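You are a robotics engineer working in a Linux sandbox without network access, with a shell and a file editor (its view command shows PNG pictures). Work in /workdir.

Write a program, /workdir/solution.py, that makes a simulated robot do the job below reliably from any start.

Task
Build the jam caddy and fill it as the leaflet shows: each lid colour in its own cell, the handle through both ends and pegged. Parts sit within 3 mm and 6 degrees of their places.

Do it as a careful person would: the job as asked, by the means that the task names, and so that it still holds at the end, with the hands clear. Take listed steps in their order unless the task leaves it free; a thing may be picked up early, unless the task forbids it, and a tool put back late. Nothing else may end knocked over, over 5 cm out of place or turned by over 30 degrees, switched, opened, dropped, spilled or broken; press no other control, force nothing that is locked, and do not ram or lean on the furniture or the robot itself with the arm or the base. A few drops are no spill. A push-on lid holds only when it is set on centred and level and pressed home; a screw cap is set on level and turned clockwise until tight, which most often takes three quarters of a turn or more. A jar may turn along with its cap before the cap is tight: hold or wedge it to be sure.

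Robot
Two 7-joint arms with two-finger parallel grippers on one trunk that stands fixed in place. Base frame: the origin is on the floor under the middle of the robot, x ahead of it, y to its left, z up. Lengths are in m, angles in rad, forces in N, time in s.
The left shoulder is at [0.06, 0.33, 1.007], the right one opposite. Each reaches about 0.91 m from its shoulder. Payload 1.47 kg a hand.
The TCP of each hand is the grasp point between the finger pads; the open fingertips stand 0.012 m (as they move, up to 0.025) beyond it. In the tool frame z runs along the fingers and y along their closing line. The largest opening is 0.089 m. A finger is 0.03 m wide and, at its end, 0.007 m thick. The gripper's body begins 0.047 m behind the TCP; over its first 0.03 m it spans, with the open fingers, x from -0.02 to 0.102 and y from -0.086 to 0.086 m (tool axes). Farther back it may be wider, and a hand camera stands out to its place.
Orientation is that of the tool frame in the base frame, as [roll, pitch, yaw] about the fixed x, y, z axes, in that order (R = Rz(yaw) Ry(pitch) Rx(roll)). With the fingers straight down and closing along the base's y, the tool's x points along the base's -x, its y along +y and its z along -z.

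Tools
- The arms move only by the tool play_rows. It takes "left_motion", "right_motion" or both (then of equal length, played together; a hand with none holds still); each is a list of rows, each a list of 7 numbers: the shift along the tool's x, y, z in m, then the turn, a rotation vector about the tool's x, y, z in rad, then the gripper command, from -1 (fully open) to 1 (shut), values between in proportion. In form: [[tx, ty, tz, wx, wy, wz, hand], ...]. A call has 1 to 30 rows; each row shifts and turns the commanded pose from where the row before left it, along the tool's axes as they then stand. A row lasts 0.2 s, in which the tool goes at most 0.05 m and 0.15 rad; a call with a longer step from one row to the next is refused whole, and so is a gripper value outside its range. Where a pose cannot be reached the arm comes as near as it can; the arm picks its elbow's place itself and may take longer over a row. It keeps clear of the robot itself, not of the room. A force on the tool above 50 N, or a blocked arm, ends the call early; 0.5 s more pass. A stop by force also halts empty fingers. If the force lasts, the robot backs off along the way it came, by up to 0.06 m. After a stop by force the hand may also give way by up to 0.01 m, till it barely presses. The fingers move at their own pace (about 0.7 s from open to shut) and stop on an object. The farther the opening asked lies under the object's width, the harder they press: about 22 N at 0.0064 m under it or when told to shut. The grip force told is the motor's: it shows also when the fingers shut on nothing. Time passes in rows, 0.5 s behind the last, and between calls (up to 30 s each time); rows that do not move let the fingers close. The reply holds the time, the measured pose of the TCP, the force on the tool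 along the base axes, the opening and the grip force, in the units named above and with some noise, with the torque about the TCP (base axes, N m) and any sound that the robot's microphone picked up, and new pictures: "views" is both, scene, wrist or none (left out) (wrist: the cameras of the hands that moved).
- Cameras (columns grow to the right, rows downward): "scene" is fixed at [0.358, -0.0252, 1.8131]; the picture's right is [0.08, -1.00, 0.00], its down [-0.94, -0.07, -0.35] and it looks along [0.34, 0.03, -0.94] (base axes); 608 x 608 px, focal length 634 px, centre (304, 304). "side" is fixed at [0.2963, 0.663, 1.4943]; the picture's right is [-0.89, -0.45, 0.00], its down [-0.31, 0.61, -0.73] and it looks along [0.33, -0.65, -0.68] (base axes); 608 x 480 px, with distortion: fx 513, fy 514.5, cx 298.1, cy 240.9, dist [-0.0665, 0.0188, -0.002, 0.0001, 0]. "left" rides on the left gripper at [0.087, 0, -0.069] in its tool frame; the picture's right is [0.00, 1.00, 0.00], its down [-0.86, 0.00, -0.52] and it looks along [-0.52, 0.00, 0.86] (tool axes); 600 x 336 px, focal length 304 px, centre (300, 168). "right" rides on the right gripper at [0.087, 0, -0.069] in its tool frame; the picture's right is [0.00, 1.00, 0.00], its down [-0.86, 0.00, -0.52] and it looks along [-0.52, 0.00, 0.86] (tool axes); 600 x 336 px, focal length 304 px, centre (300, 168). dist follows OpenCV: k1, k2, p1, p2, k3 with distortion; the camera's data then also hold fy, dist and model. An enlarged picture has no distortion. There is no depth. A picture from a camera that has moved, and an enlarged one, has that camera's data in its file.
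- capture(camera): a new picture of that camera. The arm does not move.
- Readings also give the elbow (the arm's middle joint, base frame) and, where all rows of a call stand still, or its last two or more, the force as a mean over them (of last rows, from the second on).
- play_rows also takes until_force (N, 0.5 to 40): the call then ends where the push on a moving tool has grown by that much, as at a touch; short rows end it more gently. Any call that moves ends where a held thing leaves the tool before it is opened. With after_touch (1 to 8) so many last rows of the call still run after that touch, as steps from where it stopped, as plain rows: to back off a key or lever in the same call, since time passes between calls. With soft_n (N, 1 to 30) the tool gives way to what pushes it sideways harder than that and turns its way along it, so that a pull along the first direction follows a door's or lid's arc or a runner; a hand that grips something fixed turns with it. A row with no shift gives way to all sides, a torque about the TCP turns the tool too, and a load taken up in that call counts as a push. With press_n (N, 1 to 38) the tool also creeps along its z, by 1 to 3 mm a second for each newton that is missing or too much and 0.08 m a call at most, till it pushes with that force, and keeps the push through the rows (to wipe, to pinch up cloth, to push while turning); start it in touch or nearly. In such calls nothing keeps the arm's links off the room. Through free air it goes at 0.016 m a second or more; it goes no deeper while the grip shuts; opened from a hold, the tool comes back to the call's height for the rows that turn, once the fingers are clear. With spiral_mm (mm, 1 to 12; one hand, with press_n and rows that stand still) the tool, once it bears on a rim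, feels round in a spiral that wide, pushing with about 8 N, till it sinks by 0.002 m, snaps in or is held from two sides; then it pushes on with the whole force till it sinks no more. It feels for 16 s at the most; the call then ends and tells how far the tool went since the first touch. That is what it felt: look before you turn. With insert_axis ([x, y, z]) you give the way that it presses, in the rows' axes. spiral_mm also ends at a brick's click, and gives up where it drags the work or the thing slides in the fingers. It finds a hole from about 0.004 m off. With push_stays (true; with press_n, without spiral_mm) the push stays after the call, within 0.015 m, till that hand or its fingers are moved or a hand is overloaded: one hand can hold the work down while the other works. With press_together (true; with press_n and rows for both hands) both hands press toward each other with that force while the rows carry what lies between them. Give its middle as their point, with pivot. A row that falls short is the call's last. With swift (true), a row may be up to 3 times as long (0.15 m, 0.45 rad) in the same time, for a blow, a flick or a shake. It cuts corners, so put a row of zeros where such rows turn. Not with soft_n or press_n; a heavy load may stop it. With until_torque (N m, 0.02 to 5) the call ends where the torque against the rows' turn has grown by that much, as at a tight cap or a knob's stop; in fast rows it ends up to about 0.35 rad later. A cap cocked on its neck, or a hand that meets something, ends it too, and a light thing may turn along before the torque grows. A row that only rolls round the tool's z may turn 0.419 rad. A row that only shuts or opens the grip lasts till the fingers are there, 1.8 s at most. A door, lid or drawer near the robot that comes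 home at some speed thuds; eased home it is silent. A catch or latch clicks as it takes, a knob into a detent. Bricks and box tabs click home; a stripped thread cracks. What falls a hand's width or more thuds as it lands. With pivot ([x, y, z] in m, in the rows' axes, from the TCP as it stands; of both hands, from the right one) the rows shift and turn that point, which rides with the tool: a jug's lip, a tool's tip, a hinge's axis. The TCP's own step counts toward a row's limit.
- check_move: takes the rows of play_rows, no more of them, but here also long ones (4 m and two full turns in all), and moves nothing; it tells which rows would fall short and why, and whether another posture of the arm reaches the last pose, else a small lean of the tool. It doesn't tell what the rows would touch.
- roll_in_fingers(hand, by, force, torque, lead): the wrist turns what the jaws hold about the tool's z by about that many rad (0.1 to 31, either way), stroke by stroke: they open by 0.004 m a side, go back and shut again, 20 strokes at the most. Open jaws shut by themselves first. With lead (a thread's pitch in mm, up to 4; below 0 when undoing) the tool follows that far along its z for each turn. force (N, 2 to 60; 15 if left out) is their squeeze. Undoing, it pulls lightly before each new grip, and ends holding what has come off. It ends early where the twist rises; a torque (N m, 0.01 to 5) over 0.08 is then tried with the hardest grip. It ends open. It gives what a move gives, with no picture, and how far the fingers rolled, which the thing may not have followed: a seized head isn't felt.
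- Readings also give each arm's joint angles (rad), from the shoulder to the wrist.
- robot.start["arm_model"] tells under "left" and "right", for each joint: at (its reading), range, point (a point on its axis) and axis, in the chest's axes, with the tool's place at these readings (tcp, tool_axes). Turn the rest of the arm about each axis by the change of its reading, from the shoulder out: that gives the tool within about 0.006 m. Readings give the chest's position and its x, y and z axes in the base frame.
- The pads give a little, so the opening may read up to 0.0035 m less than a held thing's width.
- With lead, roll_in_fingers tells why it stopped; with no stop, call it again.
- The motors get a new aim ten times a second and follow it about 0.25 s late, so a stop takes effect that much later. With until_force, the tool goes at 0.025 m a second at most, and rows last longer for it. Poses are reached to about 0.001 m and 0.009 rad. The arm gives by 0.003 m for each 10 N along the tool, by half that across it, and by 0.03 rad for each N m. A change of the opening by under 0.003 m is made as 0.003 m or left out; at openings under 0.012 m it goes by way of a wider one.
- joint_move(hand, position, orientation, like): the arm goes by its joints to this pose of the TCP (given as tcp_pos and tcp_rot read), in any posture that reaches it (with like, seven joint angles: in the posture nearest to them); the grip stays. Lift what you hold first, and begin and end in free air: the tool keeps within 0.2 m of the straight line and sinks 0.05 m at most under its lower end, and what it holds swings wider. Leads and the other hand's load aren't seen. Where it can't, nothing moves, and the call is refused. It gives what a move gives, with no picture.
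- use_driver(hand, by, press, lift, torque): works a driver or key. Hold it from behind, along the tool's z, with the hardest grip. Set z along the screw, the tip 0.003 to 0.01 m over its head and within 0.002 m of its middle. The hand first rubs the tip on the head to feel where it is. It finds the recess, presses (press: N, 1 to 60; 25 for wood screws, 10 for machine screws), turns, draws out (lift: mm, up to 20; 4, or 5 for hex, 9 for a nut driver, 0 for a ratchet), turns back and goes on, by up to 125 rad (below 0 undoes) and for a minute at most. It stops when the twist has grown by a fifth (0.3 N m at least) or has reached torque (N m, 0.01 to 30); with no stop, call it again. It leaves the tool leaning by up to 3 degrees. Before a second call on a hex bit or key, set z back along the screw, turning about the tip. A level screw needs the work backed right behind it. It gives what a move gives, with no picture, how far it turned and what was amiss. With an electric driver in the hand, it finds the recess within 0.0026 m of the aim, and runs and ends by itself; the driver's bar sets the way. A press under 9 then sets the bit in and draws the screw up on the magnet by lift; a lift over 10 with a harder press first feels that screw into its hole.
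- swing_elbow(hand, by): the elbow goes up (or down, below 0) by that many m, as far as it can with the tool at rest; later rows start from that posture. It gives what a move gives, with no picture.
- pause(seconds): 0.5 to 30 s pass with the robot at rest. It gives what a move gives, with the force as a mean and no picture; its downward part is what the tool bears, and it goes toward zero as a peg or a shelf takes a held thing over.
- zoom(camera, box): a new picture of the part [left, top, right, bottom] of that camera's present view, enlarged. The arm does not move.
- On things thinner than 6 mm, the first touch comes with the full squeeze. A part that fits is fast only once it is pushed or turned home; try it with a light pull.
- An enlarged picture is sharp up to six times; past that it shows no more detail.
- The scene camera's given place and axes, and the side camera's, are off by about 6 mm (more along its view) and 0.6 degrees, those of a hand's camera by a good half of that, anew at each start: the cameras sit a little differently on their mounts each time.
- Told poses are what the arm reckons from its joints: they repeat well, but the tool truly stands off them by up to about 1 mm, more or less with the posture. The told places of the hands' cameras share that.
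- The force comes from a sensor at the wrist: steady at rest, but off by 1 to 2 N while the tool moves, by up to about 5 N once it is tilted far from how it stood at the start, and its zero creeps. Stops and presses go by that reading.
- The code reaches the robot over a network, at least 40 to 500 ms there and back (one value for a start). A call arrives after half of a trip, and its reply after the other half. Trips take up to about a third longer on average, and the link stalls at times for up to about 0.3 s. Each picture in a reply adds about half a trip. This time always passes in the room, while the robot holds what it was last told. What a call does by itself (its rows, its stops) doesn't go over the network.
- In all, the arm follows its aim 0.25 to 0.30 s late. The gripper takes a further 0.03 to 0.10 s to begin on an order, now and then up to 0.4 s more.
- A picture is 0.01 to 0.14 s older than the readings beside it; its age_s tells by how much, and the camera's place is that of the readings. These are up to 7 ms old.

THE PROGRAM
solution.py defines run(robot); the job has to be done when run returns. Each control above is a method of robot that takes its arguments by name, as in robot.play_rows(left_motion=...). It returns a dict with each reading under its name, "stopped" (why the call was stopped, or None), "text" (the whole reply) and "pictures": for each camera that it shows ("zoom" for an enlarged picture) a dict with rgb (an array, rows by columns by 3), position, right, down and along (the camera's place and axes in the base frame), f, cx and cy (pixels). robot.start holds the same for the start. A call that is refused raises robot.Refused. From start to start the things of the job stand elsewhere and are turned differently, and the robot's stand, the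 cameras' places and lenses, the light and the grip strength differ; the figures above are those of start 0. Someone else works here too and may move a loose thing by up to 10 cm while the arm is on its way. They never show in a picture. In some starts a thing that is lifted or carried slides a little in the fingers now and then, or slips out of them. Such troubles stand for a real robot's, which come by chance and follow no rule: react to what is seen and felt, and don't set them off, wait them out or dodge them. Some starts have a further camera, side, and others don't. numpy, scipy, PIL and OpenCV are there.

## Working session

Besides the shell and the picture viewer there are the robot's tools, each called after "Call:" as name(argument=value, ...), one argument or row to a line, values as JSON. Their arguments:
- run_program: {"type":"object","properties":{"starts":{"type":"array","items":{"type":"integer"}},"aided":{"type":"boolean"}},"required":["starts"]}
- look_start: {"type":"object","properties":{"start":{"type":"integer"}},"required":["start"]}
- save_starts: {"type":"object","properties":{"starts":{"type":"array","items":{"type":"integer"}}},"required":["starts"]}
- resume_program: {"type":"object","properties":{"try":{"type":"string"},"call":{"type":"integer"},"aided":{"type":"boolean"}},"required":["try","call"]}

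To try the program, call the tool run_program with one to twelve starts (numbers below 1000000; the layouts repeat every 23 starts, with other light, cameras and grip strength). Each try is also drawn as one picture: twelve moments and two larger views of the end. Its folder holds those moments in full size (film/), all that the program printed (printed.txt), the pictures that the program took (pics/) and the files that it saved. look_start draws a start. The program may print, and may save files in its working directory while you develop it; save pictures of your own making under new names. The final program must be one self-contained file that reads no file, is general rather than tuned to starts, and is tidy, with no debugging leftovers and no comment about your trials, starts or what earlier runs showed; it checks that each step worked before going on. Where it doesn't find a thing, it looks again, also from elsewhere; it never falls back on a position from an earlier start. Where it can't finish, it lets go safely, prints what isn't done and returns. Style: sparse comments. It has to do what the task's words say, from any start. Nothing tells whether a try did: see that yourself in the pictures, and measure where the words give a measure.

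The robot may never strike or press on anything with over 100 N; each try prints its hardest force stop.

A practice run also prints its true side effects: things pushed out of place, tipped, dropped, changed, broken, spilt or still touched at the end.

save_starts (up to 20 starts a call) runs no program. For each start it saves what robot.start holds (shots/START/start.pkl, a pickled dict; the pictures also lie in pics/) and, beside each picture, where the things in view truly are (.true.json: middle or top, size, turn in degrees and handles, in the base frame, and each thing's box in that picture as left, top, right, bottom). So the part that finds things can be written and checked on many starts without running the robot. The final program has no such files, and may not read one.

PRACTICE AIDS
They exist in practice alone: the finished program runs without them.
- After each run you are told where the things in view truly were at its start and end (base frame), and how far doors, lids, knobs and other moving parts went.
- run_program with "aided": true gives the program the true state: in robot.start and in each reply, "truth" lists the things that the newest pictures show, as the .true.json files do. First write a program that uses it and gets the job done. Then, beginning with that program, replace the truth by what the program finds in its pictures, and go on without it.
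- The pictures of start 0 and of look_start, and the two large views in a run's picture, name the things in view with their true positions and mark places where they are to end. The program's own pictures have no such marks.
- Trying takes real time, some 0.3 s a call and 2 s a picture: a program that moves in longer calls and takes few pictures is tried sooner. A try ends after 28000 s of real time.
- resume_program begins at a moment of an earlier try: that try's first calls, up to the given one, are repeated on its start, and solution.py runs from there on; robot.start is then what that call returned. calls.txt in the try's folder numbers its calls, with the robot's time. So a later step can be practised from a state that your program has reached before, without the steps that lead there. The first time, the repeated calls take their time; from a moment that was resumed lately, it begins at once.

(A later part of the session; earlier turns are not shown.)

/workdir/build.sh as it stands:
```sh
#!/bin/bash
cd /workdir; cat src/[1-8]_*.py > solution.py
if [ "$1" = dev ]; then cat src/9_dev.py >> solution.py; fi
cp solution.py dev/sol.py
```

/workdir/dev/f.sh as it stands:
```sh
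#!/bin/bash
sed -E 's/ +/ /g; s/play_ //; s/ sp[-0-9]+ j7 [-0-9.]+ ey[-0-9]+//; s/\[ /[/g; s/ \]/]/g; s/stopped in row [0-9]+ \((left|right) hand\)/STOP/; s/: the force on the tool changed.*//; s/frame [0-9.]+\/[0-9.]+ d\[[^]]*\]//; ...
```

Call:
run_program(
  starts=[171,172,173,174,175,176,177,178,184,185,186,187],
  aided=true,
)

```text
start 171: the program ran to its end; ended at 993 s after 610 calls; force stops 0; side effects: none; picture: runs/040_start171/film.png
truly, at the start (base frame, m): caddy frame middle [0.731, -0.041, 0.795], turned -88.0 degrees; side slat middle [0.571, 0.254, 0.748], turned -88.0 degrees; side slat middle [0.626, 0.256, 0.748], turned -88.0 degrees; long divider middle [0.684, 0.258, 0.748], turned -88.0 degrees; short divider middle [0.74, 0.33, 0.748], turned -88.0 degrees; short divider middle [0.745, 0.185, 0.748], turned -88.0 degrees; strawberry jam jar middle [0.681, -0.338, 0.76], turned -113.0 degrees; apricot jam jar middle [0.599, -0.426, 0.76], turned -96.0 degrees; plum jam jar middle [0.678, -0.253, 0.76], turned -79.0 degrees; gooseberry jam jar middle [0.596, -0.341, 0.76], turned -112.0 degrees; blueberry jam jar middle [0.684, -0.423, 0.76], turned -95.0 degrees; lemon jam jar middle [0.593, -0.256, 0.76], turned -78.0 degrees; handle bar middle [0.761, -0.33, 0.749], turned -88.0 degrees; peg middle [0.581, 0.114, 0.752], turned -88.0 degrees; peg middle [0.651, 0.116, 0.752], turned -88.0 degrees
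truly, at the end (base frame, m): caddy frame middle [0.617, -0.044, 0.795], turned -90.0 degrees; side slat middle [0.677, -0.044, 0.756], turned -90.0 degrees; side slat middle [0.558, -0.044, 0.756], turned -90.0 degrees; long divider middle [0.618, -0.044, 0.756], turned -90.0 degrees; short divider middle [0.618, -0.072, 0.756], turned 0.0 degrees; short divider middle [0.618, -0.016, 0.756], turned 0.0 degrees; strawberry jam jar middle [0.587, 0.013, 0.768], turned -115.0 degrees; apricot jam jar middle [0.587, -0.043, 0.768], turned -67.0 degrees; plum jam jar middle [0.587, -0.099, 0.768], turned -81.0 degrees; gooseberry jam jar middle [0.648, 0.013, 0.768], turned -83.0 degrees; blueberry jam jar middle [0.649, -0.044, 0.768], turned 67.0 degrees; lemon jam jar middle [0.649, -0.099, 0.768], turned -80.0 degrees; handle bar middle [0.617, -0.044, 0.838], turned 90.0 degrees; peg middle [0.618, 0.058, 0.844], turned -40.0 degrees; peg middle [0.617, -0.146, 0.844], turned -26.0 degrees; cream work board middle [0.791, -0.039, 0.738], turned -88.0 degrees
The caddy is built and filled.

start 172: the program ran to its end; ended at 857 s after 603 calls; force stops 0; side effects: none; picture: runs/040_start172/film.png
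truly, at the start (base frame, m): caddy frame middle [0.721, -0.025, 0.795], turned -92.0 degrees; side slat middle [0.583, 0.28, 0.748], turned -92.0 degrees; side slat middle [0.638, 0.278, 0.748], turned -92.0 degrees; long divider middle [0.696, 0.276, 0.748], turned -92.0 degrees; short divider middle [0.758, 0.344, 0.748], turned -92.0 degrees; short divider middle [0.752, 0.199, 0.748], turned -92.0 degrees; strawberry jam jar middle [0.65, -0.318, 0.76], turned -117.0 degrees; apricot jam jar middle [0.561, -0.399, 0.76], turned -100.0 degrees; plum jam jar middle [0.653, -0.233, 0.76], turned -83.0 degrees; gooseberry jam jar middle [0.565, -0.314, 0.76], turned -116.0 degrees; blueberry jam jar middle [0.646, -0.403, 0.76], turned -99.0 degrees; lemon jam jar middle [0.568, -0.229, 0.76], turned -82.0 degrees; handle bar middle [0.73, -0.316, 0.749], turned -92.0 degrees; peg middle [0.582, 0.14, 0.752], turned -92.0 degrees; peg middle [0.652, 0.138, 0.752], turned -92.0 degrees
truly, at the end (base frame, m): caddy frame middle [0.613, -0.027, 0.795], turned -89.0 degrees; side slat middle [0.672, -0.027, 0.756], turned -89.0 degrees; side slat middle [0.554, -0.028, 0.756], turned -90.0 degrees; long divider middle [0.613, -0.027, 0.756], turned -90.0 degrees; short divider middle [0.612, 0.001, 0.756], turned 180.0 degrees; short divider middle [0.613, -0.055, 0.756], turned 1.0 degrees; strawberry jam jar middle [0.582, 0.028, 0.768], turned -114.0 degrees; apricot jam jar middle [0.583, -0.027, 0.768], turned -70.0 degrees; plum jam jar middle [0.583, -0.082, 0.768], turned -82.0 degrees; gooseberry jam jar middle [0.643, 0.029, 0.768], turned -100.0 degrees; blueberry jam jar middle [0.644, -0.027, 0.768], turned 69.0 degrees; lemon jam jar middle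 [0.646, -0.082, 0.768], turned -81.0 degrees; handle bar middle [0.613, -0.028, 0.838], turned 91.0 degrees; peg middle [0.612, 0.074, 0.844], turned -39.0 degrees; peg middle [0.614, -0.13, 0.844], turned -41.0 degrees; cream work board middle [0.781, -0.028, 0.738], turned -92.0 degrees
The caddy is built and filled.

start 173: the program ran to its end; ended at 972 s after 604 calls; force stops 0; side effects: none; picture: runs/040_start173/film.png
truly, at the start (base frame, m): caddy frame middle [0.734, -0.024, 0.795], turned -91.0 degrees; side slat middle [0.591, 0.279, 0.748], turned -91.0 degrees; side slat middle [0.646, 0.278, 0.748], turned -91.0 degrees; long divider middle [0.704, 0.277, 0.748], turned -91.0 degrees; short divider middle [0.764, 0.345, 0.748], turned -91.0 degrees; short divider middle [0.761, 0.2, 0.748], turned -91.0 degrees; strawberry jam jar middle [0.668, -0.318, 0.76], turned -116.0 degrees; apricot jam jar middle [0.581, -0.401, 0.76], turned -99.0 degrees; plum jam jar middle [0.67, -0.233, 0.76], turned -82.0 degrees; gooseberry jam jar middle [0.583, -0.316, 0.76], turned -115.0 degrees; blueberry jam jar middle [0.666, -0.403, 0.76], turned -98.0 degrees; lemon jam jar middle [0.585, -0.231, 0.76], turned -81.0 degrees; handle bar middle [0.748, -0.314, 0.749], turned -91.0 degrees; peg middle [0.593, 0.139, 0.752], turned -91.0 degrees; peg middle [0.663, 0.138, 0.752], turned -91.0 degrees
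truly, at the end (base frame, m): caddy frame middle [0.615, -0.021, 0.795], turned -90.0 degrees; side slat middle [0.674, -0.021, 0.756], turned -90.0 degrees; side slat middle [0.556, -0.021, 0.756], turned -90.0 degrees; long divider middle [0.615, -0.022, 0.756], turned -90.0 degrees; short divider middle [0.615, 0.006, 0.756], turned -180.0 degrees; short divider middle [0.615, -0.05, 0.756], turned 0.0 degrees; strawberry jam jar middle [0.584, 0.033, 0.768], turned -115.0 degrees; apricot jam jar middle [0.584, -0.021, 0.768], turned -68.0 degrees; plum jam jar middle [0.585, -0.076, 0.768], turned -80.0 degrees; gooseberry jam jar middle [0.646, 0.035, 0.768], turned -100.0 degrees; blueberry jam jar middle [0.646, -0.02, 0.768], turned 54.0 degrees; lemon jam jar middle [0.648, -0.076, 0.768], turned -81.0 degrees; handle bar middle [0.615, -0.022, 0.838], turned 90.0 degrees; peg middle [0.616, 0.08, 0.844], turned -132.0 degrees; peg middle [0.616, -0.123, 0.844], turned 20.0 degrees; cream work board middle [0.794, -0.025, 0.738], turned -91.0 degrees
The caddy is built and filled.

start 174: the program ran to its end; ended at 1083 s after 637 calls; force stops 0; side effects: none; picture: runs/040_start174/film.png
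truly, at the start (base frame, m): caddy frame middle [0.741, -0.035, 0.795], turned -89.0 degrees; side slat middle [0.585, 0.262, 0.748], turned -89.0 degrees; side slat middle [0.64, 0.263, 0.748], turned -89.0 degrees; long divider middle [0.698, 0.264, 0.748], turned -89.0 degrees; short divider middle [0.756, 0.335, 0.748], turned -89.0 degrees; short divider middle [0.759, 0.19, 0.748], turned -89.0 degrees; strawberry jam jar middle [0.687, -0.331, 0.76], turned -114.0 degrees; apricot jam jar middle [0.604, -0.418, 0.76], turned -97.0 degrees; plum jam jar middle [0.686, -0.246, 0.76], turned -80.0 degrees; gooseberry jam jar middle [0.602, -0.333, 0.76], turned -113.0 degrees; blueberry jam jar middle [0.689, -0.416, 0.76], turned -96.0 degrees; lemon jam jar middle [0.601, -0.248, 0.76], turned -79.0 degrees; handle bar middle [0.767, -0.325, 0.749], turned -89.0 degrees; peg middle [0.593, 0.122, 0.752], turned -89.0 degrees; peg middle [0.663, 0.123, 0.752], turned -89.0 degrees
truly, at the end (base frame, m): caddy frame middle [0.608, -0.031, 0.795], turned -89.0 degrees; side slat middle [0.667, -0.03, 0.756], turned -89.0 degrees; side slat middle [0.549, -0.032, 0.756], turned -89.0 degrees; long divider middle [0.608, -0.031, 0.756], turned -89.0 degrees; short divider middle [0.608, -0.059, 0.756], turned 1.0 degrees; short divider middle [0.607, -0.004, 0.756], turned 0.0 degrees; strawberry jam jar middle [0.576, 0.024, 0.768], turned -30.0 degrees; apricot jam jar middle [0.578, -0.031, 0.768], turned -52.0 degrees; plum jam jar middle [0.579, -0.087, 0.768], turned -80.0 degrees; gooseberry jam jar middle [0.638, 0.025, 0.768], turned -83.0 degrees; blueberry jam jar middle [0.639, -0.03, 0.768], turned 69.0 degrees; lemon jam jar middle [0.639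, -0.085, 0.768], turned -78.0 degrees; handle bar middle [0.607, -0.03, 0.838], turned 91.0 degrees; peg middle [0.606, 0.072, 0.844], turned 106.0 degrees; peg middle [0.609, -0.132, 0.844], turned -44.0 degrees; cream work board middle [0.801, -0.034, 0.738], turned -89.0 degrees
Trying again: the peg does not sit in its place.
The caddy is built and filled.

start 175: the program ran to its end; ended at 1086 s after 598 calls; force stops 0; side effects: none; picture: runs/040_start175/film.png
truly, at the start (base frame, m): caddy frame middle [0.738, -0.065, 0.795], turned -87.0 degrees; side slat middle [0.572, 0.227, 0.748], turned -87.0 degrees; side slat middle [0.627, 0.23, 0.748], turned -87.0 degrees; long divider middle [0.685, 0.233, 0.748], turned -87.0 degrees; short divider middle [0.74, 0.306, 0.748], turned -87.0 degrees; short divider middle [0.748, 0.161, 0.748], turned -87.0 degrees; strawberry jam jar middle [0.695, -0.362, 0.76], turned -112.0 degrees; apricot jam jar middle [0.615, -0.452, 0.76], turned -95.0 degrees; plum jam jar middle [0.69, -0.278, 0.76], turned -78.0 degrees; gooseberry jam jar middle [0.61, -0.367, 0.76], turned -111.0 degrees; blueberry jam jar middle [0.699, -0.447, 0.76], turned -94.0 degrees; lemon jam jar middle [0.605, -0.282, 0.76], turned -77.0 degrees; handle bar middle [0.774, -0.353, 0.749], turned -87.0 degrees; peg middle [0.585, 0.087, 0.752], turned -87.0 degrees; peg middle [0.654, 0.091, 0.752], turned -87.0 degrees
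truly, at the end (base frame, m): caddy frame middle [0.615, -0.07, 0.795], turned -91.0 degrees; side slat middle [0.674, -0.071, 0.756], turned -91.0 degrees; side slat middle [0.557, -0.07, 0.756], turned -91.0 degrees; long divider middle [0.616, -0.07, 0.756], turned -91.0 degrees; short divider middle [0.615, -0.098, 0.756], turned -1.0 degrees; short divider middle [0.616, -0.042, 0.756], turned -1.0 degrees; strawberry jam jar middle [0.585, -0.013, 0.768], turned -116.0 degrees; apricot jam jar middle [0.585, -0.07, 0.768], turned -52.0 degrees; plum jam jar middle [0.585, -0.125, 0.768], turned -82.0 degrees; gooseberry jam jar middle [0.648, -0.015, 0.768], turned -85.0 degrees; blueberry jam jar middle [0.646, -0.07, 0.768], turned 53.0 degrees; lemon jam jar middle [0.645, -0.125, 0.768], turned -114.0 degrees; handle bar middle [0.615, -0.07, 0.838], turned 89.0 degrees; peg middle [0.616, 0.032, 0.844], turned -99.0 degrees; peg middle [0.613, -0.172, 0.844], turned 15.0 degrees; cream work board middle [0.798, -0.061, 0.738], turned -87.0 degrees
The caddy is built and filled.

start 176: the program ran to its end; ended at 1006 s after 709 calls; force stops 0; side effects: none; picture: runs/040_start176/film.png
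truly, at the start (base frame, m): caddy frame middle [0.734, 0.021, 0.795], turned -91.0 degrees; side slat middle [0.589, 0.323, 0.748], turned -91.0 degrees; side slat middle [0.644, 0.322, 0.748], turned -91.0 degrees; long divider middle [0.702, 0.321, 0.748], turned -91.0 degrees; short divider middle [0.762, 0.39, 0.748], turned -91.0 degrees; short divider middle [0.76, 0.245, 0.748], turned -91.0 degrees; strawberry jam jar middle [0.669, -0.273, 0.76], turned -116.0 degrees; apricot jam jar middle [0.582, -0.357, 0.76], turned -99.0 degrees; plum jam jar middle [0.67, -0.188, 0.76], turned -82.0 degrees; gooseberry jam jar middle [0.584, -0.272, 0.76], turned -115.0 degrees; blueberry jam jar middle [0.667, -0.358, 0.76], turned -98.0 degrees; lemon jam jar middle [0.585, -0.187, 0.76], turned -81.0 degrees; handle bar middle [0.749, -0.27, 0.749], turned -91.0 degrees; peg middle [0.591, 0.183, 0.752], turned -91.0 degrees; peg middle [0.661, 0.182, 0.752], turned -91.0 degrees
truly, at the end (base frame, m): caddy frame middle [0.617, 0.022, 0.795], turned -90.0 degrees; side slat middle [0.677, 0.022, 0.756], turned -90.0 degrees; side slat middle [0.559, 0.022, 0.756], turned -90.0 degrees; long divider middle [0.617, 0.022, 0.756], turned -89.0 degrees; short divider middle [0.617, 0.05, 0.756], turned -180.0 degrees; short divider middle [0.618, -0.006, 0.756], turned 0.0 degrees; strawberry jam jar middle [0.587, 0.078, 0.768], turned -114.0 degrees; apricot jam jar middle [0.587, 0.022, 0.768], turned -68.0 degrees; plum jam jar middle [0.588, -0.034, 0.768], turned -80.0 degrees; gooseberry jam jar middle [0.648, 0.077, 0.768], turned -97.0 degrees; blueberry jam jar middle [0.649, 0.023, 0.768], turned 55.0 degrees; lemon jam jar middle [0.65, -0.032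, 0.768], turned -79.0 degrees; handle bar middle [0.617, 0.022, 0.838], turned -90.0 degrees; peg middle [0.616, 0.123, 0.844], turned -43.0 degrees; peg middle [0.618, -0.081, 0.844], turned -43.0 degrees; cream work board middle [0.794, 0.02, 0.738], turned -91.0 degrees
The caddy is built and filled.

start 177: the program ran to its end; ended at 907 s after 631 calls; force stops 0; side effects: none; picture: runs/040_start177/film.png
truly, at the start (base frame, m): caddy frame middle [0.726, 0.056, 0.795], turned -89.0 degrees; side slat middle [0.571, 0.353, 0.748], turned -89.0 degrees; side slat middle [0.626, 0.354, 0.748], turned -89.0 degrees; long divider middle [0.684, 0.355, 0.748], turned -89.0 degrees; short divider middle [0.742, 0.426, 0.748], turned -89.0 degrees; short divider middle [0.744, 0.281, 0.748], turned -89.0 degrees; strawberry jam jar middle [0.671, -0.24, 0.76], turned -114.0 degrees; apricot jam jar middle [0.587, -0.327, 0.76], turned -97.0 degrees; plum jam jar middle [0.67, -0.155, 0.76], turned -80.0 degrees; gooseberry jam jar middle [0.586, -0.242, 0.76], turned -113.0 degrees; blueberry jam jar middle [0.672, -0.325, 0.76], turned -96.0 degrees; lemon jam jar middle [0.585, -0.157, 0.76], turned -79.0 degrees; handle bar middle [0.751, -0.234, 0.749], turned -89.0 degrees; peg middle [0.578, 0.213, 0.752], turned -89.0 degrees; peg middle [0.648, 0.214, 0.752], turned -89.0 degrees
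truly, at the end (base frame, m): caddy frame middle [0.621, 0.055, 0.795], turned -89.0 degrees; side slat middle [0.68, 0.055, 0.756], turned -89.0 degrees; side slat middle [0.562, 0.054, 0.756], turned -89.0 degrees; long divider middle [0.621, 0.055, 0.756], turned -89.0 degrees; short divider middle [0.621, 0.027, 0.756], turned -179.0 degrees; short divider middle [0.62, 0.082, 0.756], turned 1.0 degrees; strawberry jam jar middle [0.59, 0.11, 0.768], turned -113.0 degrees; apricot jam jar middle [0.589, 0.054, 0.768], turned -73.0 degrees; plum jam jar middle [0.59, -0.001, 0.768], turned -81.0 degrees; gooseberry jam jar middle [0.651, 0.111, 0.768], turned -116.0 degrees; blueberry jam jar middle [0.651, 0.056, 0.768], turned 56.0 degrees; lemon jam jar middle [0.652, 0.0, 0.768], turned -79.0 degrees; handle bar middle [0.621, 0.055, 0.838], turned -89.0 degrees; peg middle [0.619, 0.157, 0.844], turned -47.0 degrees; peg middle [0.623, -0.047, 0.844], turned 13.0 degrees; cream work board middle [0.786, 0.057, 0.738], turned -89.0 degrees
Trying again: the handle has shifted.
The caddy is built and filled.

start 178: the program ran to its end; ended at 966 s after 705 calls; force stops 0; side effects: none; picture: runs/040_start178/film.png
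truly, at the start (base frame, m): caddy frame middle [0.713, -0.066, 0.795], turned -91.0 degrees; side slat middle [0.567, 0.236, 0.748], turned -91.0 degrees; side slat middle [0.622, 0.236, 0.748], turned -91.0 degrees; long divider middle [0.68, 0.235, 0.748], turned -91.0 degrees; short divider middle [0.741, 0.304, 0.748], turned -91.0 degrees; short divider middle [0.738, 0.159, 0.748], turned -91.0 degrees; strawberry jam jar middle [0.648, -0.36, 0.76], turned -116.0 degrees; apricot jam jar middle [0.562, -0.444, 0.76], turned -99.0 degrees; plum jam jar middle [0.649, -0.275, 0.76], turned -82.0 degrees; gooseberry jam jar middle [0.563, -0.359, 0.76], turned -115.0 degrees; blueberry jam jar middle [0.647, -0.445, 0.76], turned -98.0 degrees; lemon jam jar middle [0.564, -0.274, 0.76], turned -81.0 degrees; handle bar middle [0.728, -0.356, 0.749], turned -91.0 degrees; peg middle [0.57, 0.096, 0.752], turned -91.0 degrees; peg middle [0.64, 0.095, 0.752], turned -91.0 degrees
truly, at the end (base frame, m): caddy frame middle [0.604, -0.064, 0.795], turned -91.0 degrees; side slat middle [0.663, -0.065, 0.756], turned -91.0 degrees; side slat middle [0.545, -0.062, 0.756], turned -91.0 degrees; long divider middle [0.604, -0.064, 0.756], turned -91.0 degrees; short divider middle [0.605, -0.036, 0.756], turned -1.0 degrees; short divider middle [0.603, -0.091, 0.756], turned -1.0 degrees; strawberry jam jar middle [0.575, -0.007, 0.768], turned -115.0 degrees; apricot jam jar middle [0.574, -0.063, 0.768], turned -68.0 degrees; plum jam jar middle [0.572, -0.119, 0.768], turned -81.0 degrees; gooseberry jam jar middle [0.635, -0.008, 0.768], turned -84.0 degrees; blueberry jam jar middle [0.635, -0.064, 0.768], turned -98.0 degrees; lemon jam jar middle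 [0.634, -0.12, 0.768], turned -81.0 degrees; handle bar middle [0.604, -0.064, 0.838], turned 89.0 degrees; peg middle [0.607, 0.038, 0.844], turned 45.0 degrees; peg middle [0.602, -0.165, 0.844], turned -15.0 degrees; cream work board middle [0.772, -0.067, 0.738], turned -91.0 degrees
The caddy is built and filled.

start 184: the program ran to its end; ended at 1017 s after 658 calls; force stops 0; side effects: none; picture: runs/040_start184/film.png
truly, at the start (base frame, m): caddy frame middle [0.746, 0.0, 0.795], turned -91.0 degrees; side slat middle [0.6, 0.302, 0.748], turned -91.0 degrees; side slat middle [0.655, 0.301, 0.748], turned -91.0 degrees; long divider middle [0.713, 0.3, 0.748], turned -91.0 degrees; short divider middle [0.772, 0.37, 0.748], turned -91.0 degrees; short divider middle [0.771, 0.225, 0.748], turned -91.0 degrees; strawberry jam jar middle [0.683, -0.294, 0.76], turned -116.0 degrees; apricot jam jar middle [0.597, -0.378, 0.76], turned -99.0 degrees; plum jam jar middle [0.684, -0.209, 0.76], turned -82.0 degrees; gooseberry jam jar middle [0.598, -0.293, 0.76], turned -115.0 degrees; blueberry jam jar middle [0.682, -0.379, 0.76], turned -98.0 degrees; lemon jam jar middle [0.599, -0.208, 0.76], turned -81.0 degrees; handle bar middle [0.763, -0.29, 0.749], turned -91.0 degrees; peg middle [0.603, 0.162, 0.752], turned -91.0 degrees; peg middle [0.673, 0.161, 0.752], turned -91.0 degrees
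truly, at the end (base frame, m): caddy frame middle [0.631, 0.002, 0.795], turned -90.0 degrees; side slat middle [0.69, 0.002, 0.756], turned -90.0 degrees; side slat middle [0.572, 0.002, 0.756], turned -90.0 degrees; long divider middle [0.631, 0.003, 0.756], turned -90.0 degrees; short divider middle [0.631, 0.03, 0.756], turned 180.0 degrees; short divider middle [0.631, -0.025, 0.756], turned 0.0 degrees; strawberry jam jar middle [0.601, 0.059, 0.768], turned -111.0 degrees; apricot jam jar middle [0.601, 0.002, 0.768], turned -66.0 degrees; plum jam jar middle [0.601, -0.054, 0.768], turned 73.0 degrees; gooseberry jam jar middle [0.662, 0.059, 0.768], turned -99.0 degrees; blueberry jam jar middle [0.662, 0.003, 0.768], turned 54.0 degrees; lemon jam jar middle [0.662, -0.053, 0.768], turned -78.0 degrees; handle bar middle [0.631, 0.002, 0.838], turned -90.0 degrees; peg middle [0.63, 0.103, 0.844], turned -40.0 degrees; peg middle [0.632, -0.1, 0.844], turned -56.0 degrees; cream work board middle [0.806, -0.001, 0.738], turned -91.0 degrees
Trying again: the purple jar has slipped from the fingers.
Trying again: the right arm has met something.
The caddy is built and filled.

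start 185: the program ran to its end; ended at 1153 s after 703 calls; force stops 0; side effects: none; picture: runs/040_start185/film.png
truly, at the start (base frame, m): caddy frame middle [0.743, 0.02, 0.795], turned -87.0 degrees; side slat middle [0.576, 0.311, 0.748], turned -87.0 degrees; side slat middle [0.631, 0.314, 0.748], turned -87.0 degrees; long divider middle [0.689, 0.317, 0.748], turned -87.0 degrees; short divider middle [0.744, 0.39, 0.748], turned -87.0 degrees; short divider middle [0.752, 0.245, 0.748], turned -87.0 degrees; strawberry jam jar middle [0.7, -0.278, 0.76], turned -112.0 degrees; apricot jam jar middle [0.62, -0.368, 0.76], turned -95.0 degrees; plum jam jar middle [0.695, -0.193, 0.76], turned -78.0 degrees; gooseberry jam jar middle [0.615, -0.283, 0.76], turned -111.0 degrees; blueberry jam jar middle [0.705, -0.363, 0.76], turned -94.0 degrees; lemon jam jar middle [0.61, -0.198, 0.76], turned -77.0 degrees; handle bar middle [0.779, -0.269, 0.749], turned -87.0 degrees; peg middle [0.589, 0.171, 0.752], turned -87.0 degrees; peg middle [0.659, 0.175, 0.752], turned -87.0 degrees
truly, at the end (base frame, m): caddy frame middle [0.626, 0.022, 0.795], turned -89.0 degrees; side slat middle [0.686, 0.022, 0.756], turned -89.0 degrees; side slat middle [0.567, 0.021, 0.756], turned -89.0 degrees; long divider middle [0.626, 0.021, 0.756], turned -89.0 degrees; short divider middle [0.627, -0.007, 0.756], turned -179.0 degrees; short divider middle [0.626, 0.049, 0.756], turned 1.0 degrees; strawberry jam jar middle [0.595, 0.077, 0.768], turned -114.0 degrees; apricot jam jar middle [0.596, 0.022, 0.768], turned -66.0 degrees; plum jam jar middle [0.596, -0.034, 0.768], turned 163.0 degrees; gooseberry jam jar middle [0.657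, 0.078, 0.768], turned -99.0 degrees; blueberry jam jar middle [0.656, 0.022, 0.768], turned 50.0 degrees; lemon jam jar middle [0.658, -0.034, 0.768], turned -79.0 degrees; handle bar middle [0.626, 0.021, 0.838], turned -89.0 degrees; peg middle [0.625, 0.123, 0.844], turned -34.0 degrees; peg middle [0.869, -0.12, 0.738], turned -177.0 degrees; cream work board middle [0.803, 0.023, 0.738], turned -87.0 degrees
Trying again: the red jar has slipped from the fingers.
Trying again: the peg is not where it should be.
Trying again: there is no way to take the peg.
Trying again: there is no way to take the peg.
Trying again: there is no way to take the peg.
Trying again: there is no way to take the peg.
Not done, because there is no way to take the peg. Still to be set in: peg.

start 186: the program ran to its end; ended at 1054 s after 622 calls; force stops 0; side effects: none; picture: runs/040_start186/film.png
truly, at the start (base frame, m): caddy frame middle [0.716, 0.061, 0.795], turned -89.0 degrees; side slat middle [0.559, 0.357, 0.748], turned -89.0 degrees; side slat middle [0.614, 0.359, 0.748], turned -89.0 degrees; long divider middle [0.672, 0.36, 0.748], turned -89.0 degrees; short divider middle [0.73, 0.431, 0.748], turned -89.0 degrees; short divider middle [0.733, 0.286, 0.748], turned -89.0 degrees; strawberry jam jar middle [0.662, -0.236, 0.76], turned -114.0 degrees; apricot jam jar middle [0.579, -0.322, 0.76], turned -97.0 degrees; plum jam jar middle [0.66, -0.151, 0.76], turned -80.0 degrees; gooseberry jam jar middle [0.577, -0.237, 0.76], turned -113.0 degrees; blueberry jam jar middle [0.664, -0.321, 0.76], turned -96.0 degrees; lemon jam jar middle [0.575, -0.152, 0.76], turned -79.0 degrees; handle bar middle [0.742, -0.229, 0.749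], turned -89.0 degrees; peg middle [0.567, 0.218, 0.752], turned -89.0 degrees; peg middle [0.637, 0.219, 0.752], turned -89.0 degrees
truly, at the end (base frame, m): caddy frame middle [0.599, 0.066, 0.795], turned -90.0 degrees; side slat middle [0.658, 0.066, 0.756], turned -90.0 degrees; side slat middle [0.54, 0.066, 0.756], turned -90.0 degrees; long divider middle [0.599, 0.066, 0.756], turned -90.0 degrees; short divider middle [0.599, 0.039, 0.756], turned 180.0 degrees; short divider middle [0.599, 0.093, 0.756], turned 0.0 degrees; strawberry jam jar middle [0.569, 0.122, 0.768], turned -114.0 degrees; apricot jam jar middle [0.569, 0.067, 0.768], turned 8.0 degrees; plum jam jar middle [0.569, 0.012, 0.768], turned -79.0 degrees; gooseberry jam jar middle [0.631, 0.122, 0.768], turned -99.0 degrees; blueberry jam jar middle [0.63, 0.067, 0.768], turned 54.0 degrees; lemon jam jar middle [0.63, 0.012, 0.768], turned -80.0 degrees; handle bar middle [0.599, 0.066, 0.838], turned -91.0 degrees; peg middle [0.6, 0.168, 0.844], turned -25.0 degrees; peg middle [0.598, -0.035, 0.844], turned -42.0 degrees; cream work board middle [0.776, 0.062, 0.738], turned -89.0 degrees
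The caddy is built and filled.

start 187: the program ran to its end; ended at 1200 s after 631 calls; force stops 0; side effects: none; picture: runs/040_start187/film.png
truly, at the start (base frame, m): caddy frame middle [0.745, -0.028, 0.795], turned -92.0 degrees; side slat middle [0.606, 0.277, 0.748], turned -92.0 degrees; side slat middle [0.661, 0.275, 0.748], turned -92.0 degrees; long divider middle [0.719, 0.273, 0.748], turned -92.0 degrees; short divider middle [0.78, 0.341, 0.748], turned -92.0 degrees; short divider middle [0.775, 0.196, 0.748], turned -92.0 degrees; strawberry jam jar middle [0.675, -0.321, 0.76], turned -117.0 degrees; apricot jam jar middle [0.587, -0.403, 0.76], turned -100.0 degrees; plum jam jar middle [0.678, -0.236, 0.76], turned -83.0 degrees; gooseberry jam jar middle [0.59, -0.318, 0.76], turned -116.0 degrees; blueberry jam jar middle [0.672, -0.406, 0.76], turned -99.0 degrees; lemon jam jar middle [0.593, -0.233, 0.76], turned -82.0 degrees; handle bar middle [0.755, -0.318, 0.749], turned -92.0 degrees; peg middle [0.606, 0.137, 0.752], turned -92.0 degrees; peg middle [0.676, 0.135, 0.752], turned -92.0 degrees
truly, at the end (base frame, m): caddy frame middle [0.629, -0.017, 0.795], turned -90.0 degrees; side slat middle [0.688, -0.016, 0.756], turned -90.0 degrees; side slat middle [0.57, -0.017, 0.756], turned -90.0 degrees; long divider middle [0.629, -0.017, 0.756], turned -90.0 degrees; short divider middle [0.629, 0.01, 0.756], turned -180.0 degrees; short divider middle [0.629, -0.045, 0.756], turned 0.0 degrees; strawberry jam jar middle [0.598, 0.039, 0.768], turned -113.0 degrees; apricot jam jar middle [0.599, -0.016, 0.768], turned -67.0 degrees; plum jam jar middle [0.599, -0.072, 0.768], turned -81.0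 degrees; gooseberry jam jar middle [0.66, 0.038, 0.768], turned -87.0 degrees; blueberry jam jar middle [0.66, -0.016, 0.768], turned 54.0 degrees; lemon jam jar middle [0.661, -0.072, 0.768], turned -79.0 degrees; handle bar middle [0.629, -0.017, 0.838], turned 90.0 degrees; peg middle [0.628, 0.085, 0.844], turned -38.0 degrees; peg middle [0.63, -0.118, 0.844], turned -46.0 degrees; cream work board middle [0.805, -0.03, 0.738], turned -92.0 degrees
Trying again: the green jar has slipped from the fingers.
The caddy is built and filled.
```

```bash
cd /workdir; n=$(grep -n "TROUBLE the peg is not where" runs/040_start185/log.txt | head -1 | cut -d: -f1); sed -n "$((n-32)),$((n+1))p" runs/040_start185/log.txt | dev/f.sh 150; sed -n "$n,\$p" runs/040_start185/log.txt | grep -E "carve|found|truth" | head -5 | cut -c1-170
```

```text
 sight220 peg r0 True 0.96 0.99 (658.6,174.7,731.9 h3.00 t0.0) moved 0.2
 #605 l (652.0,193.9,784.8 h108.21 t160.0) w29.6 F[-0.1 0. 0.] 6 
 #606 l (651.8,193.9,784.7 h108.21 t160.0) w14.1 F[0.06 -0.05 -0.07] 
 #607 l (652.1,194.2,809.7 h108.25 t160.0) w14.1 F[0. 0.1 -0.5] 12 
 #608 l (651.6,194.6,859.3 h108.25 t160.1) w13.7 F[0.2 0. -0.4] 
seat left peg [call 608, 2120s]
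 #609 l (608.6,-68.9,936.9 h150.59 t159.7) w13.7 F[0. -0.1 -0.1] 
 settle peg 0.88 0.96 d[0.43 -1.67 1.93 0.39 0.22 0.]
 fit105  handle 0.91/541 d[-0.04 0.13 -0.05 0.1 0.14 0.03] peg 0.92/123 d[0.16 0.33 -0.15 -0.05 -0.05 0.]
 #613 l (610.4,-67.7,932.1 h150.59 t160.3) w13.7 F[0. 0. 0.] 
 #614 l (610.3,-68.2,912.4 h150.54 t160.4) w13.7 F[0.2 0. -0.2] 5 
line_up left peg [call 614, 2140s]
 fit107  handle 0.96/412 d[-0.02 0.09 0.04 0.03 -0.06 0.02] peg 0.95/114 d[-0.11 0.09 0.1 0.08 -0.18 0.]
 #618 l (610.5,-68.5,913.2 h150.58 t159.6) w13.7 F[0. -0.1 -0.1] 5 
 #619 l (609.5,-68.8,910.5 h150.43 t159.7) w13.7 F[-0.1 0.1 -0.2] 5 
 lined [-0.53 0.17 -0.58 -0.08 -0.27 -0.17]
ease left [call 619, 2154s]
 #620 l (609.6,-68.8,910.8 h150.58 t159.6) w13.7 F[0.01 0.05 -0.03] 
 #621 l (609.3,-68.5,896.7 h150.58 t159.6) w13.7 F[-0.07 -0.03 -0.07] 3 
 #622 l (609.2,-68.2,894.7 h150.58 t159.6) w13.7 F[0.12 -0.02 0.] 3 
 eased True
centre_handle left handle [call 622, 2166s]
 #623 l (609.4,-70.6,895.3 h150.58 t159.6) w13.7 F[0. 0.3 -0.1] 4 
 #624 l (609.1,-70.8,886.4 h150.58 t159.6) w13.7 F[0. 0. -0.1] 3 
release left handle [call 624, 2171s]
 #625 l (609.1,-70.8,886.6 h150.58 t159.6) w21.7 F[0.07 0.07 -0.08] thud
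 #626 l (609.4,-70.1,936.5 h150.59 t159.6) w21.7 F[-0.1 -0.2 -0.3] 
 #627 l (609.4,-70.4,936.7 h150.58 t159.6) w88.3 F[-0.06 -0.03 -0.09] 
 fit109  handle 0.94/489 d[-0.12 0.06 0.05 0.05 0.18 0.06] peg 0.35/60 d[0.95 0.64 -0.7 -0.08 0.34 -0.]
TROUBLE the peg is not where it should be
 #631 l (610.9,53.0,981.7 h-83.32 t156.1) w88.3 F[0.1 -0.1 -0.2] 
  truth [([0.625, 0.123, 0.844], -34.0, 0, [0.824, 0.864]), ([0.869, -0.12, 0.738], -177.0, 90, [0.728, 0.748])]
 carve247 peg scene 273px -> True middle [ 869. -120.  738.] h-87 t90
   found  peg (869.8,-140.1,737.8 h-87.17 t90.0)
```

View /workdir/runs/040_start185/film.png

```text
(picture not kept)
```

```bash
cd /workdir && n=$(grep -n "TROUBLE" runs/040_start174/log.txt | head -1 | cut -d: -f1); sed -n "$((n-24)),$((n))p" runs/040_start174/log.txt | dev/f.sh 130; cat > /tmp/exp.py <<'E'
import numpy as np, cv2
from scipy.spatial.transform import Rotation
def run(robot):
    S=dict(robot.start)
    def show(tag,pics=True):
        r=robot.capture(camera="scene"); T=r.get("truth") or []; T=T.get("things",T) if isinstance(T,dict) else T
        print(tag,[(t["name"][:3],t.get("centre"),t.get("tilt_deg")) for t in T if t["name"][:3] in("han","cad","peg")])
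        if pics:
            for c,b in (("left",[200,60,400,172]),("right",[200,100,400,212])):
                p=robot.zoom(camera=c,box=b)["pictures"]["zoom"]; cv2.imwrite(f"{tag}_{c}.png",np.asarray(p["rgb"])[...,2::-1])
    def mv(d,g,n=1,**k):
        R=Rotation.from_euler("xyz",S["left_tcp_rot"]).as_matrix()
        r=robot.play_rows(left_motion=n*[[*map(float,R.T@np.array(d)/1000/n),0,0,0,g]],**k); print("   F",r["left_tcp_pos"],r["left_width"],r["left_ft_force"],r["stopped"],"thud" in r["text"])
    show("start")
    mv((0,0,0),1-2*(S["left_width"]*1000+8)/89); show("opened")
E
cp /tmp/exp.py solution.py; grep -o '"[a-z_]*":' shots/0/pics/*scene.true.json | sort -u | tr '\n' ' '
```

```text
line_up left peg [call 526, 1847s]
 fit95  handle 0.92/414 d[0. -0. 0.12 0.03 -0.08 0.] peg 0.86/117 d[0.08 0.21 -0.03 0.27 -0.17 -0.]
 #530 l (591.3,78.0,910.4 h151.03 t163.8) w14.1 F[-0.5 0.6 -0.2] 5 
 lined [-0.21 0.16 1.25 -0.12 0.05 -0.02]
ease left [call 530, 1858s]
 #531 l (591.4,78.0,910.4 h151.03 t163.8) w14.1 F[-0.49 0.71 -0.07] 
 #532 l (592.0,78.3,894.6 h151.03 t163.8) w14.1 F[-0.57 0.79 0.02] 3 
 #533 l (591.9,78.4,892.6 h151.03 t163.8) w14.1 F[-0.33 0.64 0.14] 3 
 eased True
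centre_handle left handle [call 533, 1871s]
 #534 l (592.0,78.1,885.0 h151.03 t163.8) w14.1 F[-0.2 0.1 0.2] 3 
release left handle [call 534, 1874s]
 #535 l (592.0,78.3,885.0 h151.03 t163.8) w21.7 F[-0.4 0.21 0.17] 
 #536 l (591.5,78.3,935.1 h151.03 t163.8) w21.7 F[-0.6 0.4 0.1] 
 #537 l (591.7,78.4,935.0 h151.03 t163.8) w88.5 F[-0.49 0.56 0.16] 
 settle handle 0.94 0.88 d[-1. -0.55 -0.04 0.13 -0.21 -0.17]
 settle peg 0.48 0.95 d[2.68 -8.53 11.67 0.32 0.23 0.]
 fit97  handle 0.94/454 d[0.01 -0.02 0.18 -0.17 0.06 0.04] peg 0.48/95 d[-0.01 0.07 0.21 0.27 -0. 0.]
 #541 l (589.1,203.6,980.2 h-84.02 t155.6) w88.5 F[-0.8 -0.3 0.1] 
 settle peg 0.55 0.95 d[2.61 -8.29 12.57 0.26 0.18 -0.]
 fit99  handle 0.92/459 d[-0.04 0.1 0.18 -0.07 0.21 -0.02] peg 0.55/168 d[-0.15 0.06 -0.03 0.11 -0.05 0.]
TROUBLE the peg does not sit in its place
"box": "centre": "foot_top_z": "name": "size": "things": "tilt": "time_s": "yaw": 
```

Call:
resume_program(
  try="040_start185",
  call=624,
  aided=true,
)

```text
start 185: the program ran to its end; ended at 1017 s after 7 calls; force stops 0; side effects: none; picture: runs/041_start185/film.png
truly, at the start (base frame, m): caddy frame middle [0.743, 0.02, 0.795], turned -87.0 degrees; side slat middle [0.576, 0.311, 0.748], turned -87.0 degrees; side slat middle [0.631, 0.314, 0.748], turned -87.0 degrees; long divider middle [0.689, 0.317, 0.748], turned -87.0 degrees; short divider middle [0.744, 0.39, 0.748], turned -87.0 degrees; short divider middle [0.752, 0.245, 0.748], turned -87.0 degrees; strawberry jam jar middle [0.7, -0.278, 0.76], turned -112.0 degrees; apricot jam jar middle [0.62, -0.368, 0.76], turned -95.0 degrees; plum jam jar middle [0.695, -0.193, 0.76], turned -78.0 degrees; gooseberry jam jar middle [0.615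, -0.283, 0.76], turned -111.0 degrees; blueberry jam jar middle [0.705, -0.363, 0.76], turned -94.0 degrees; lemon jam jar middle [0.61, -0.198, 0.76], turned -77.0 degrees; handle bar middle [0.779, -0.269, 0.749], turned -87.0 degrees; peg middle [0.589, 0.171, 0.752], turned -87.0 degrees; peg middle [0.659, 0.175, 0.752], turned -87.0 degrees
truly, at the end (base frame, m): caddy frame middle [0.626, 0.022, 0.795], turned -89.0 degrees; side slat middle [0.686, 0.022, 0.756], turned -89.0 degrees; side slat middle [0.567, 0.021, 0.756], turned -89.0 degrees; long divider middle [0.626, 0.021, 0.756], turned -89.0 degrees; short divider middle [0.627, -0.007, 0.756], turned -179.0 degrees; short divider middle [0.626, 0.049, 0.756], turned 1.0 degrees; strawberry jam jar middle [0.595, 0.077, 0.768], turned -114.0 degrees; apricot jam jar middle [0.596, 0.022, 0.768], turned -66.0 degrees; plum jam jar middle [0.596, -0.034, 0.768], turned 163.0 degrees; gooseberry jam jar middle [0.657, 0.078, 0.768], turned -99.0 degrees; blueberry jam jar middle [0.656, 0.022, 0.768], turned 50.0 degrees; lemon jam jar middle [0.658, -0.034, 0.768], turned -79.0 degrees; handle bar middle [0.626, 0.02, 0.838], turned -89.0 degrees; peg middle [0.626, 0.122, 0.844], turned 23.0 degrees; peg middle [0.628, -0.082, 0.844], turned -14.0 degrees; cream work board middle [0.803, 0.023, 0.738], turned -87.0 degrees
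start [('cad', [0.626, 0.022, 0.795], None), ('han', [0.626, 0.021, 0.838], None), ('peg', [0.624, 0.123, 0.844], None), ('peg', [0.627, -0.081, 0.854], None)]
   F [0.609, -0.0707, 0.8869] 0.0217 [0.2, 0.0, -0.1] None False
opened [('cad', [0.626, 0.022, 0.795], None), ('han', [0.626, 0.021, 0.838], None), ('peg', [0.625, 0.123, 0.845], None), ('peg', [0.627, -0.081, 0.849], None)]
```

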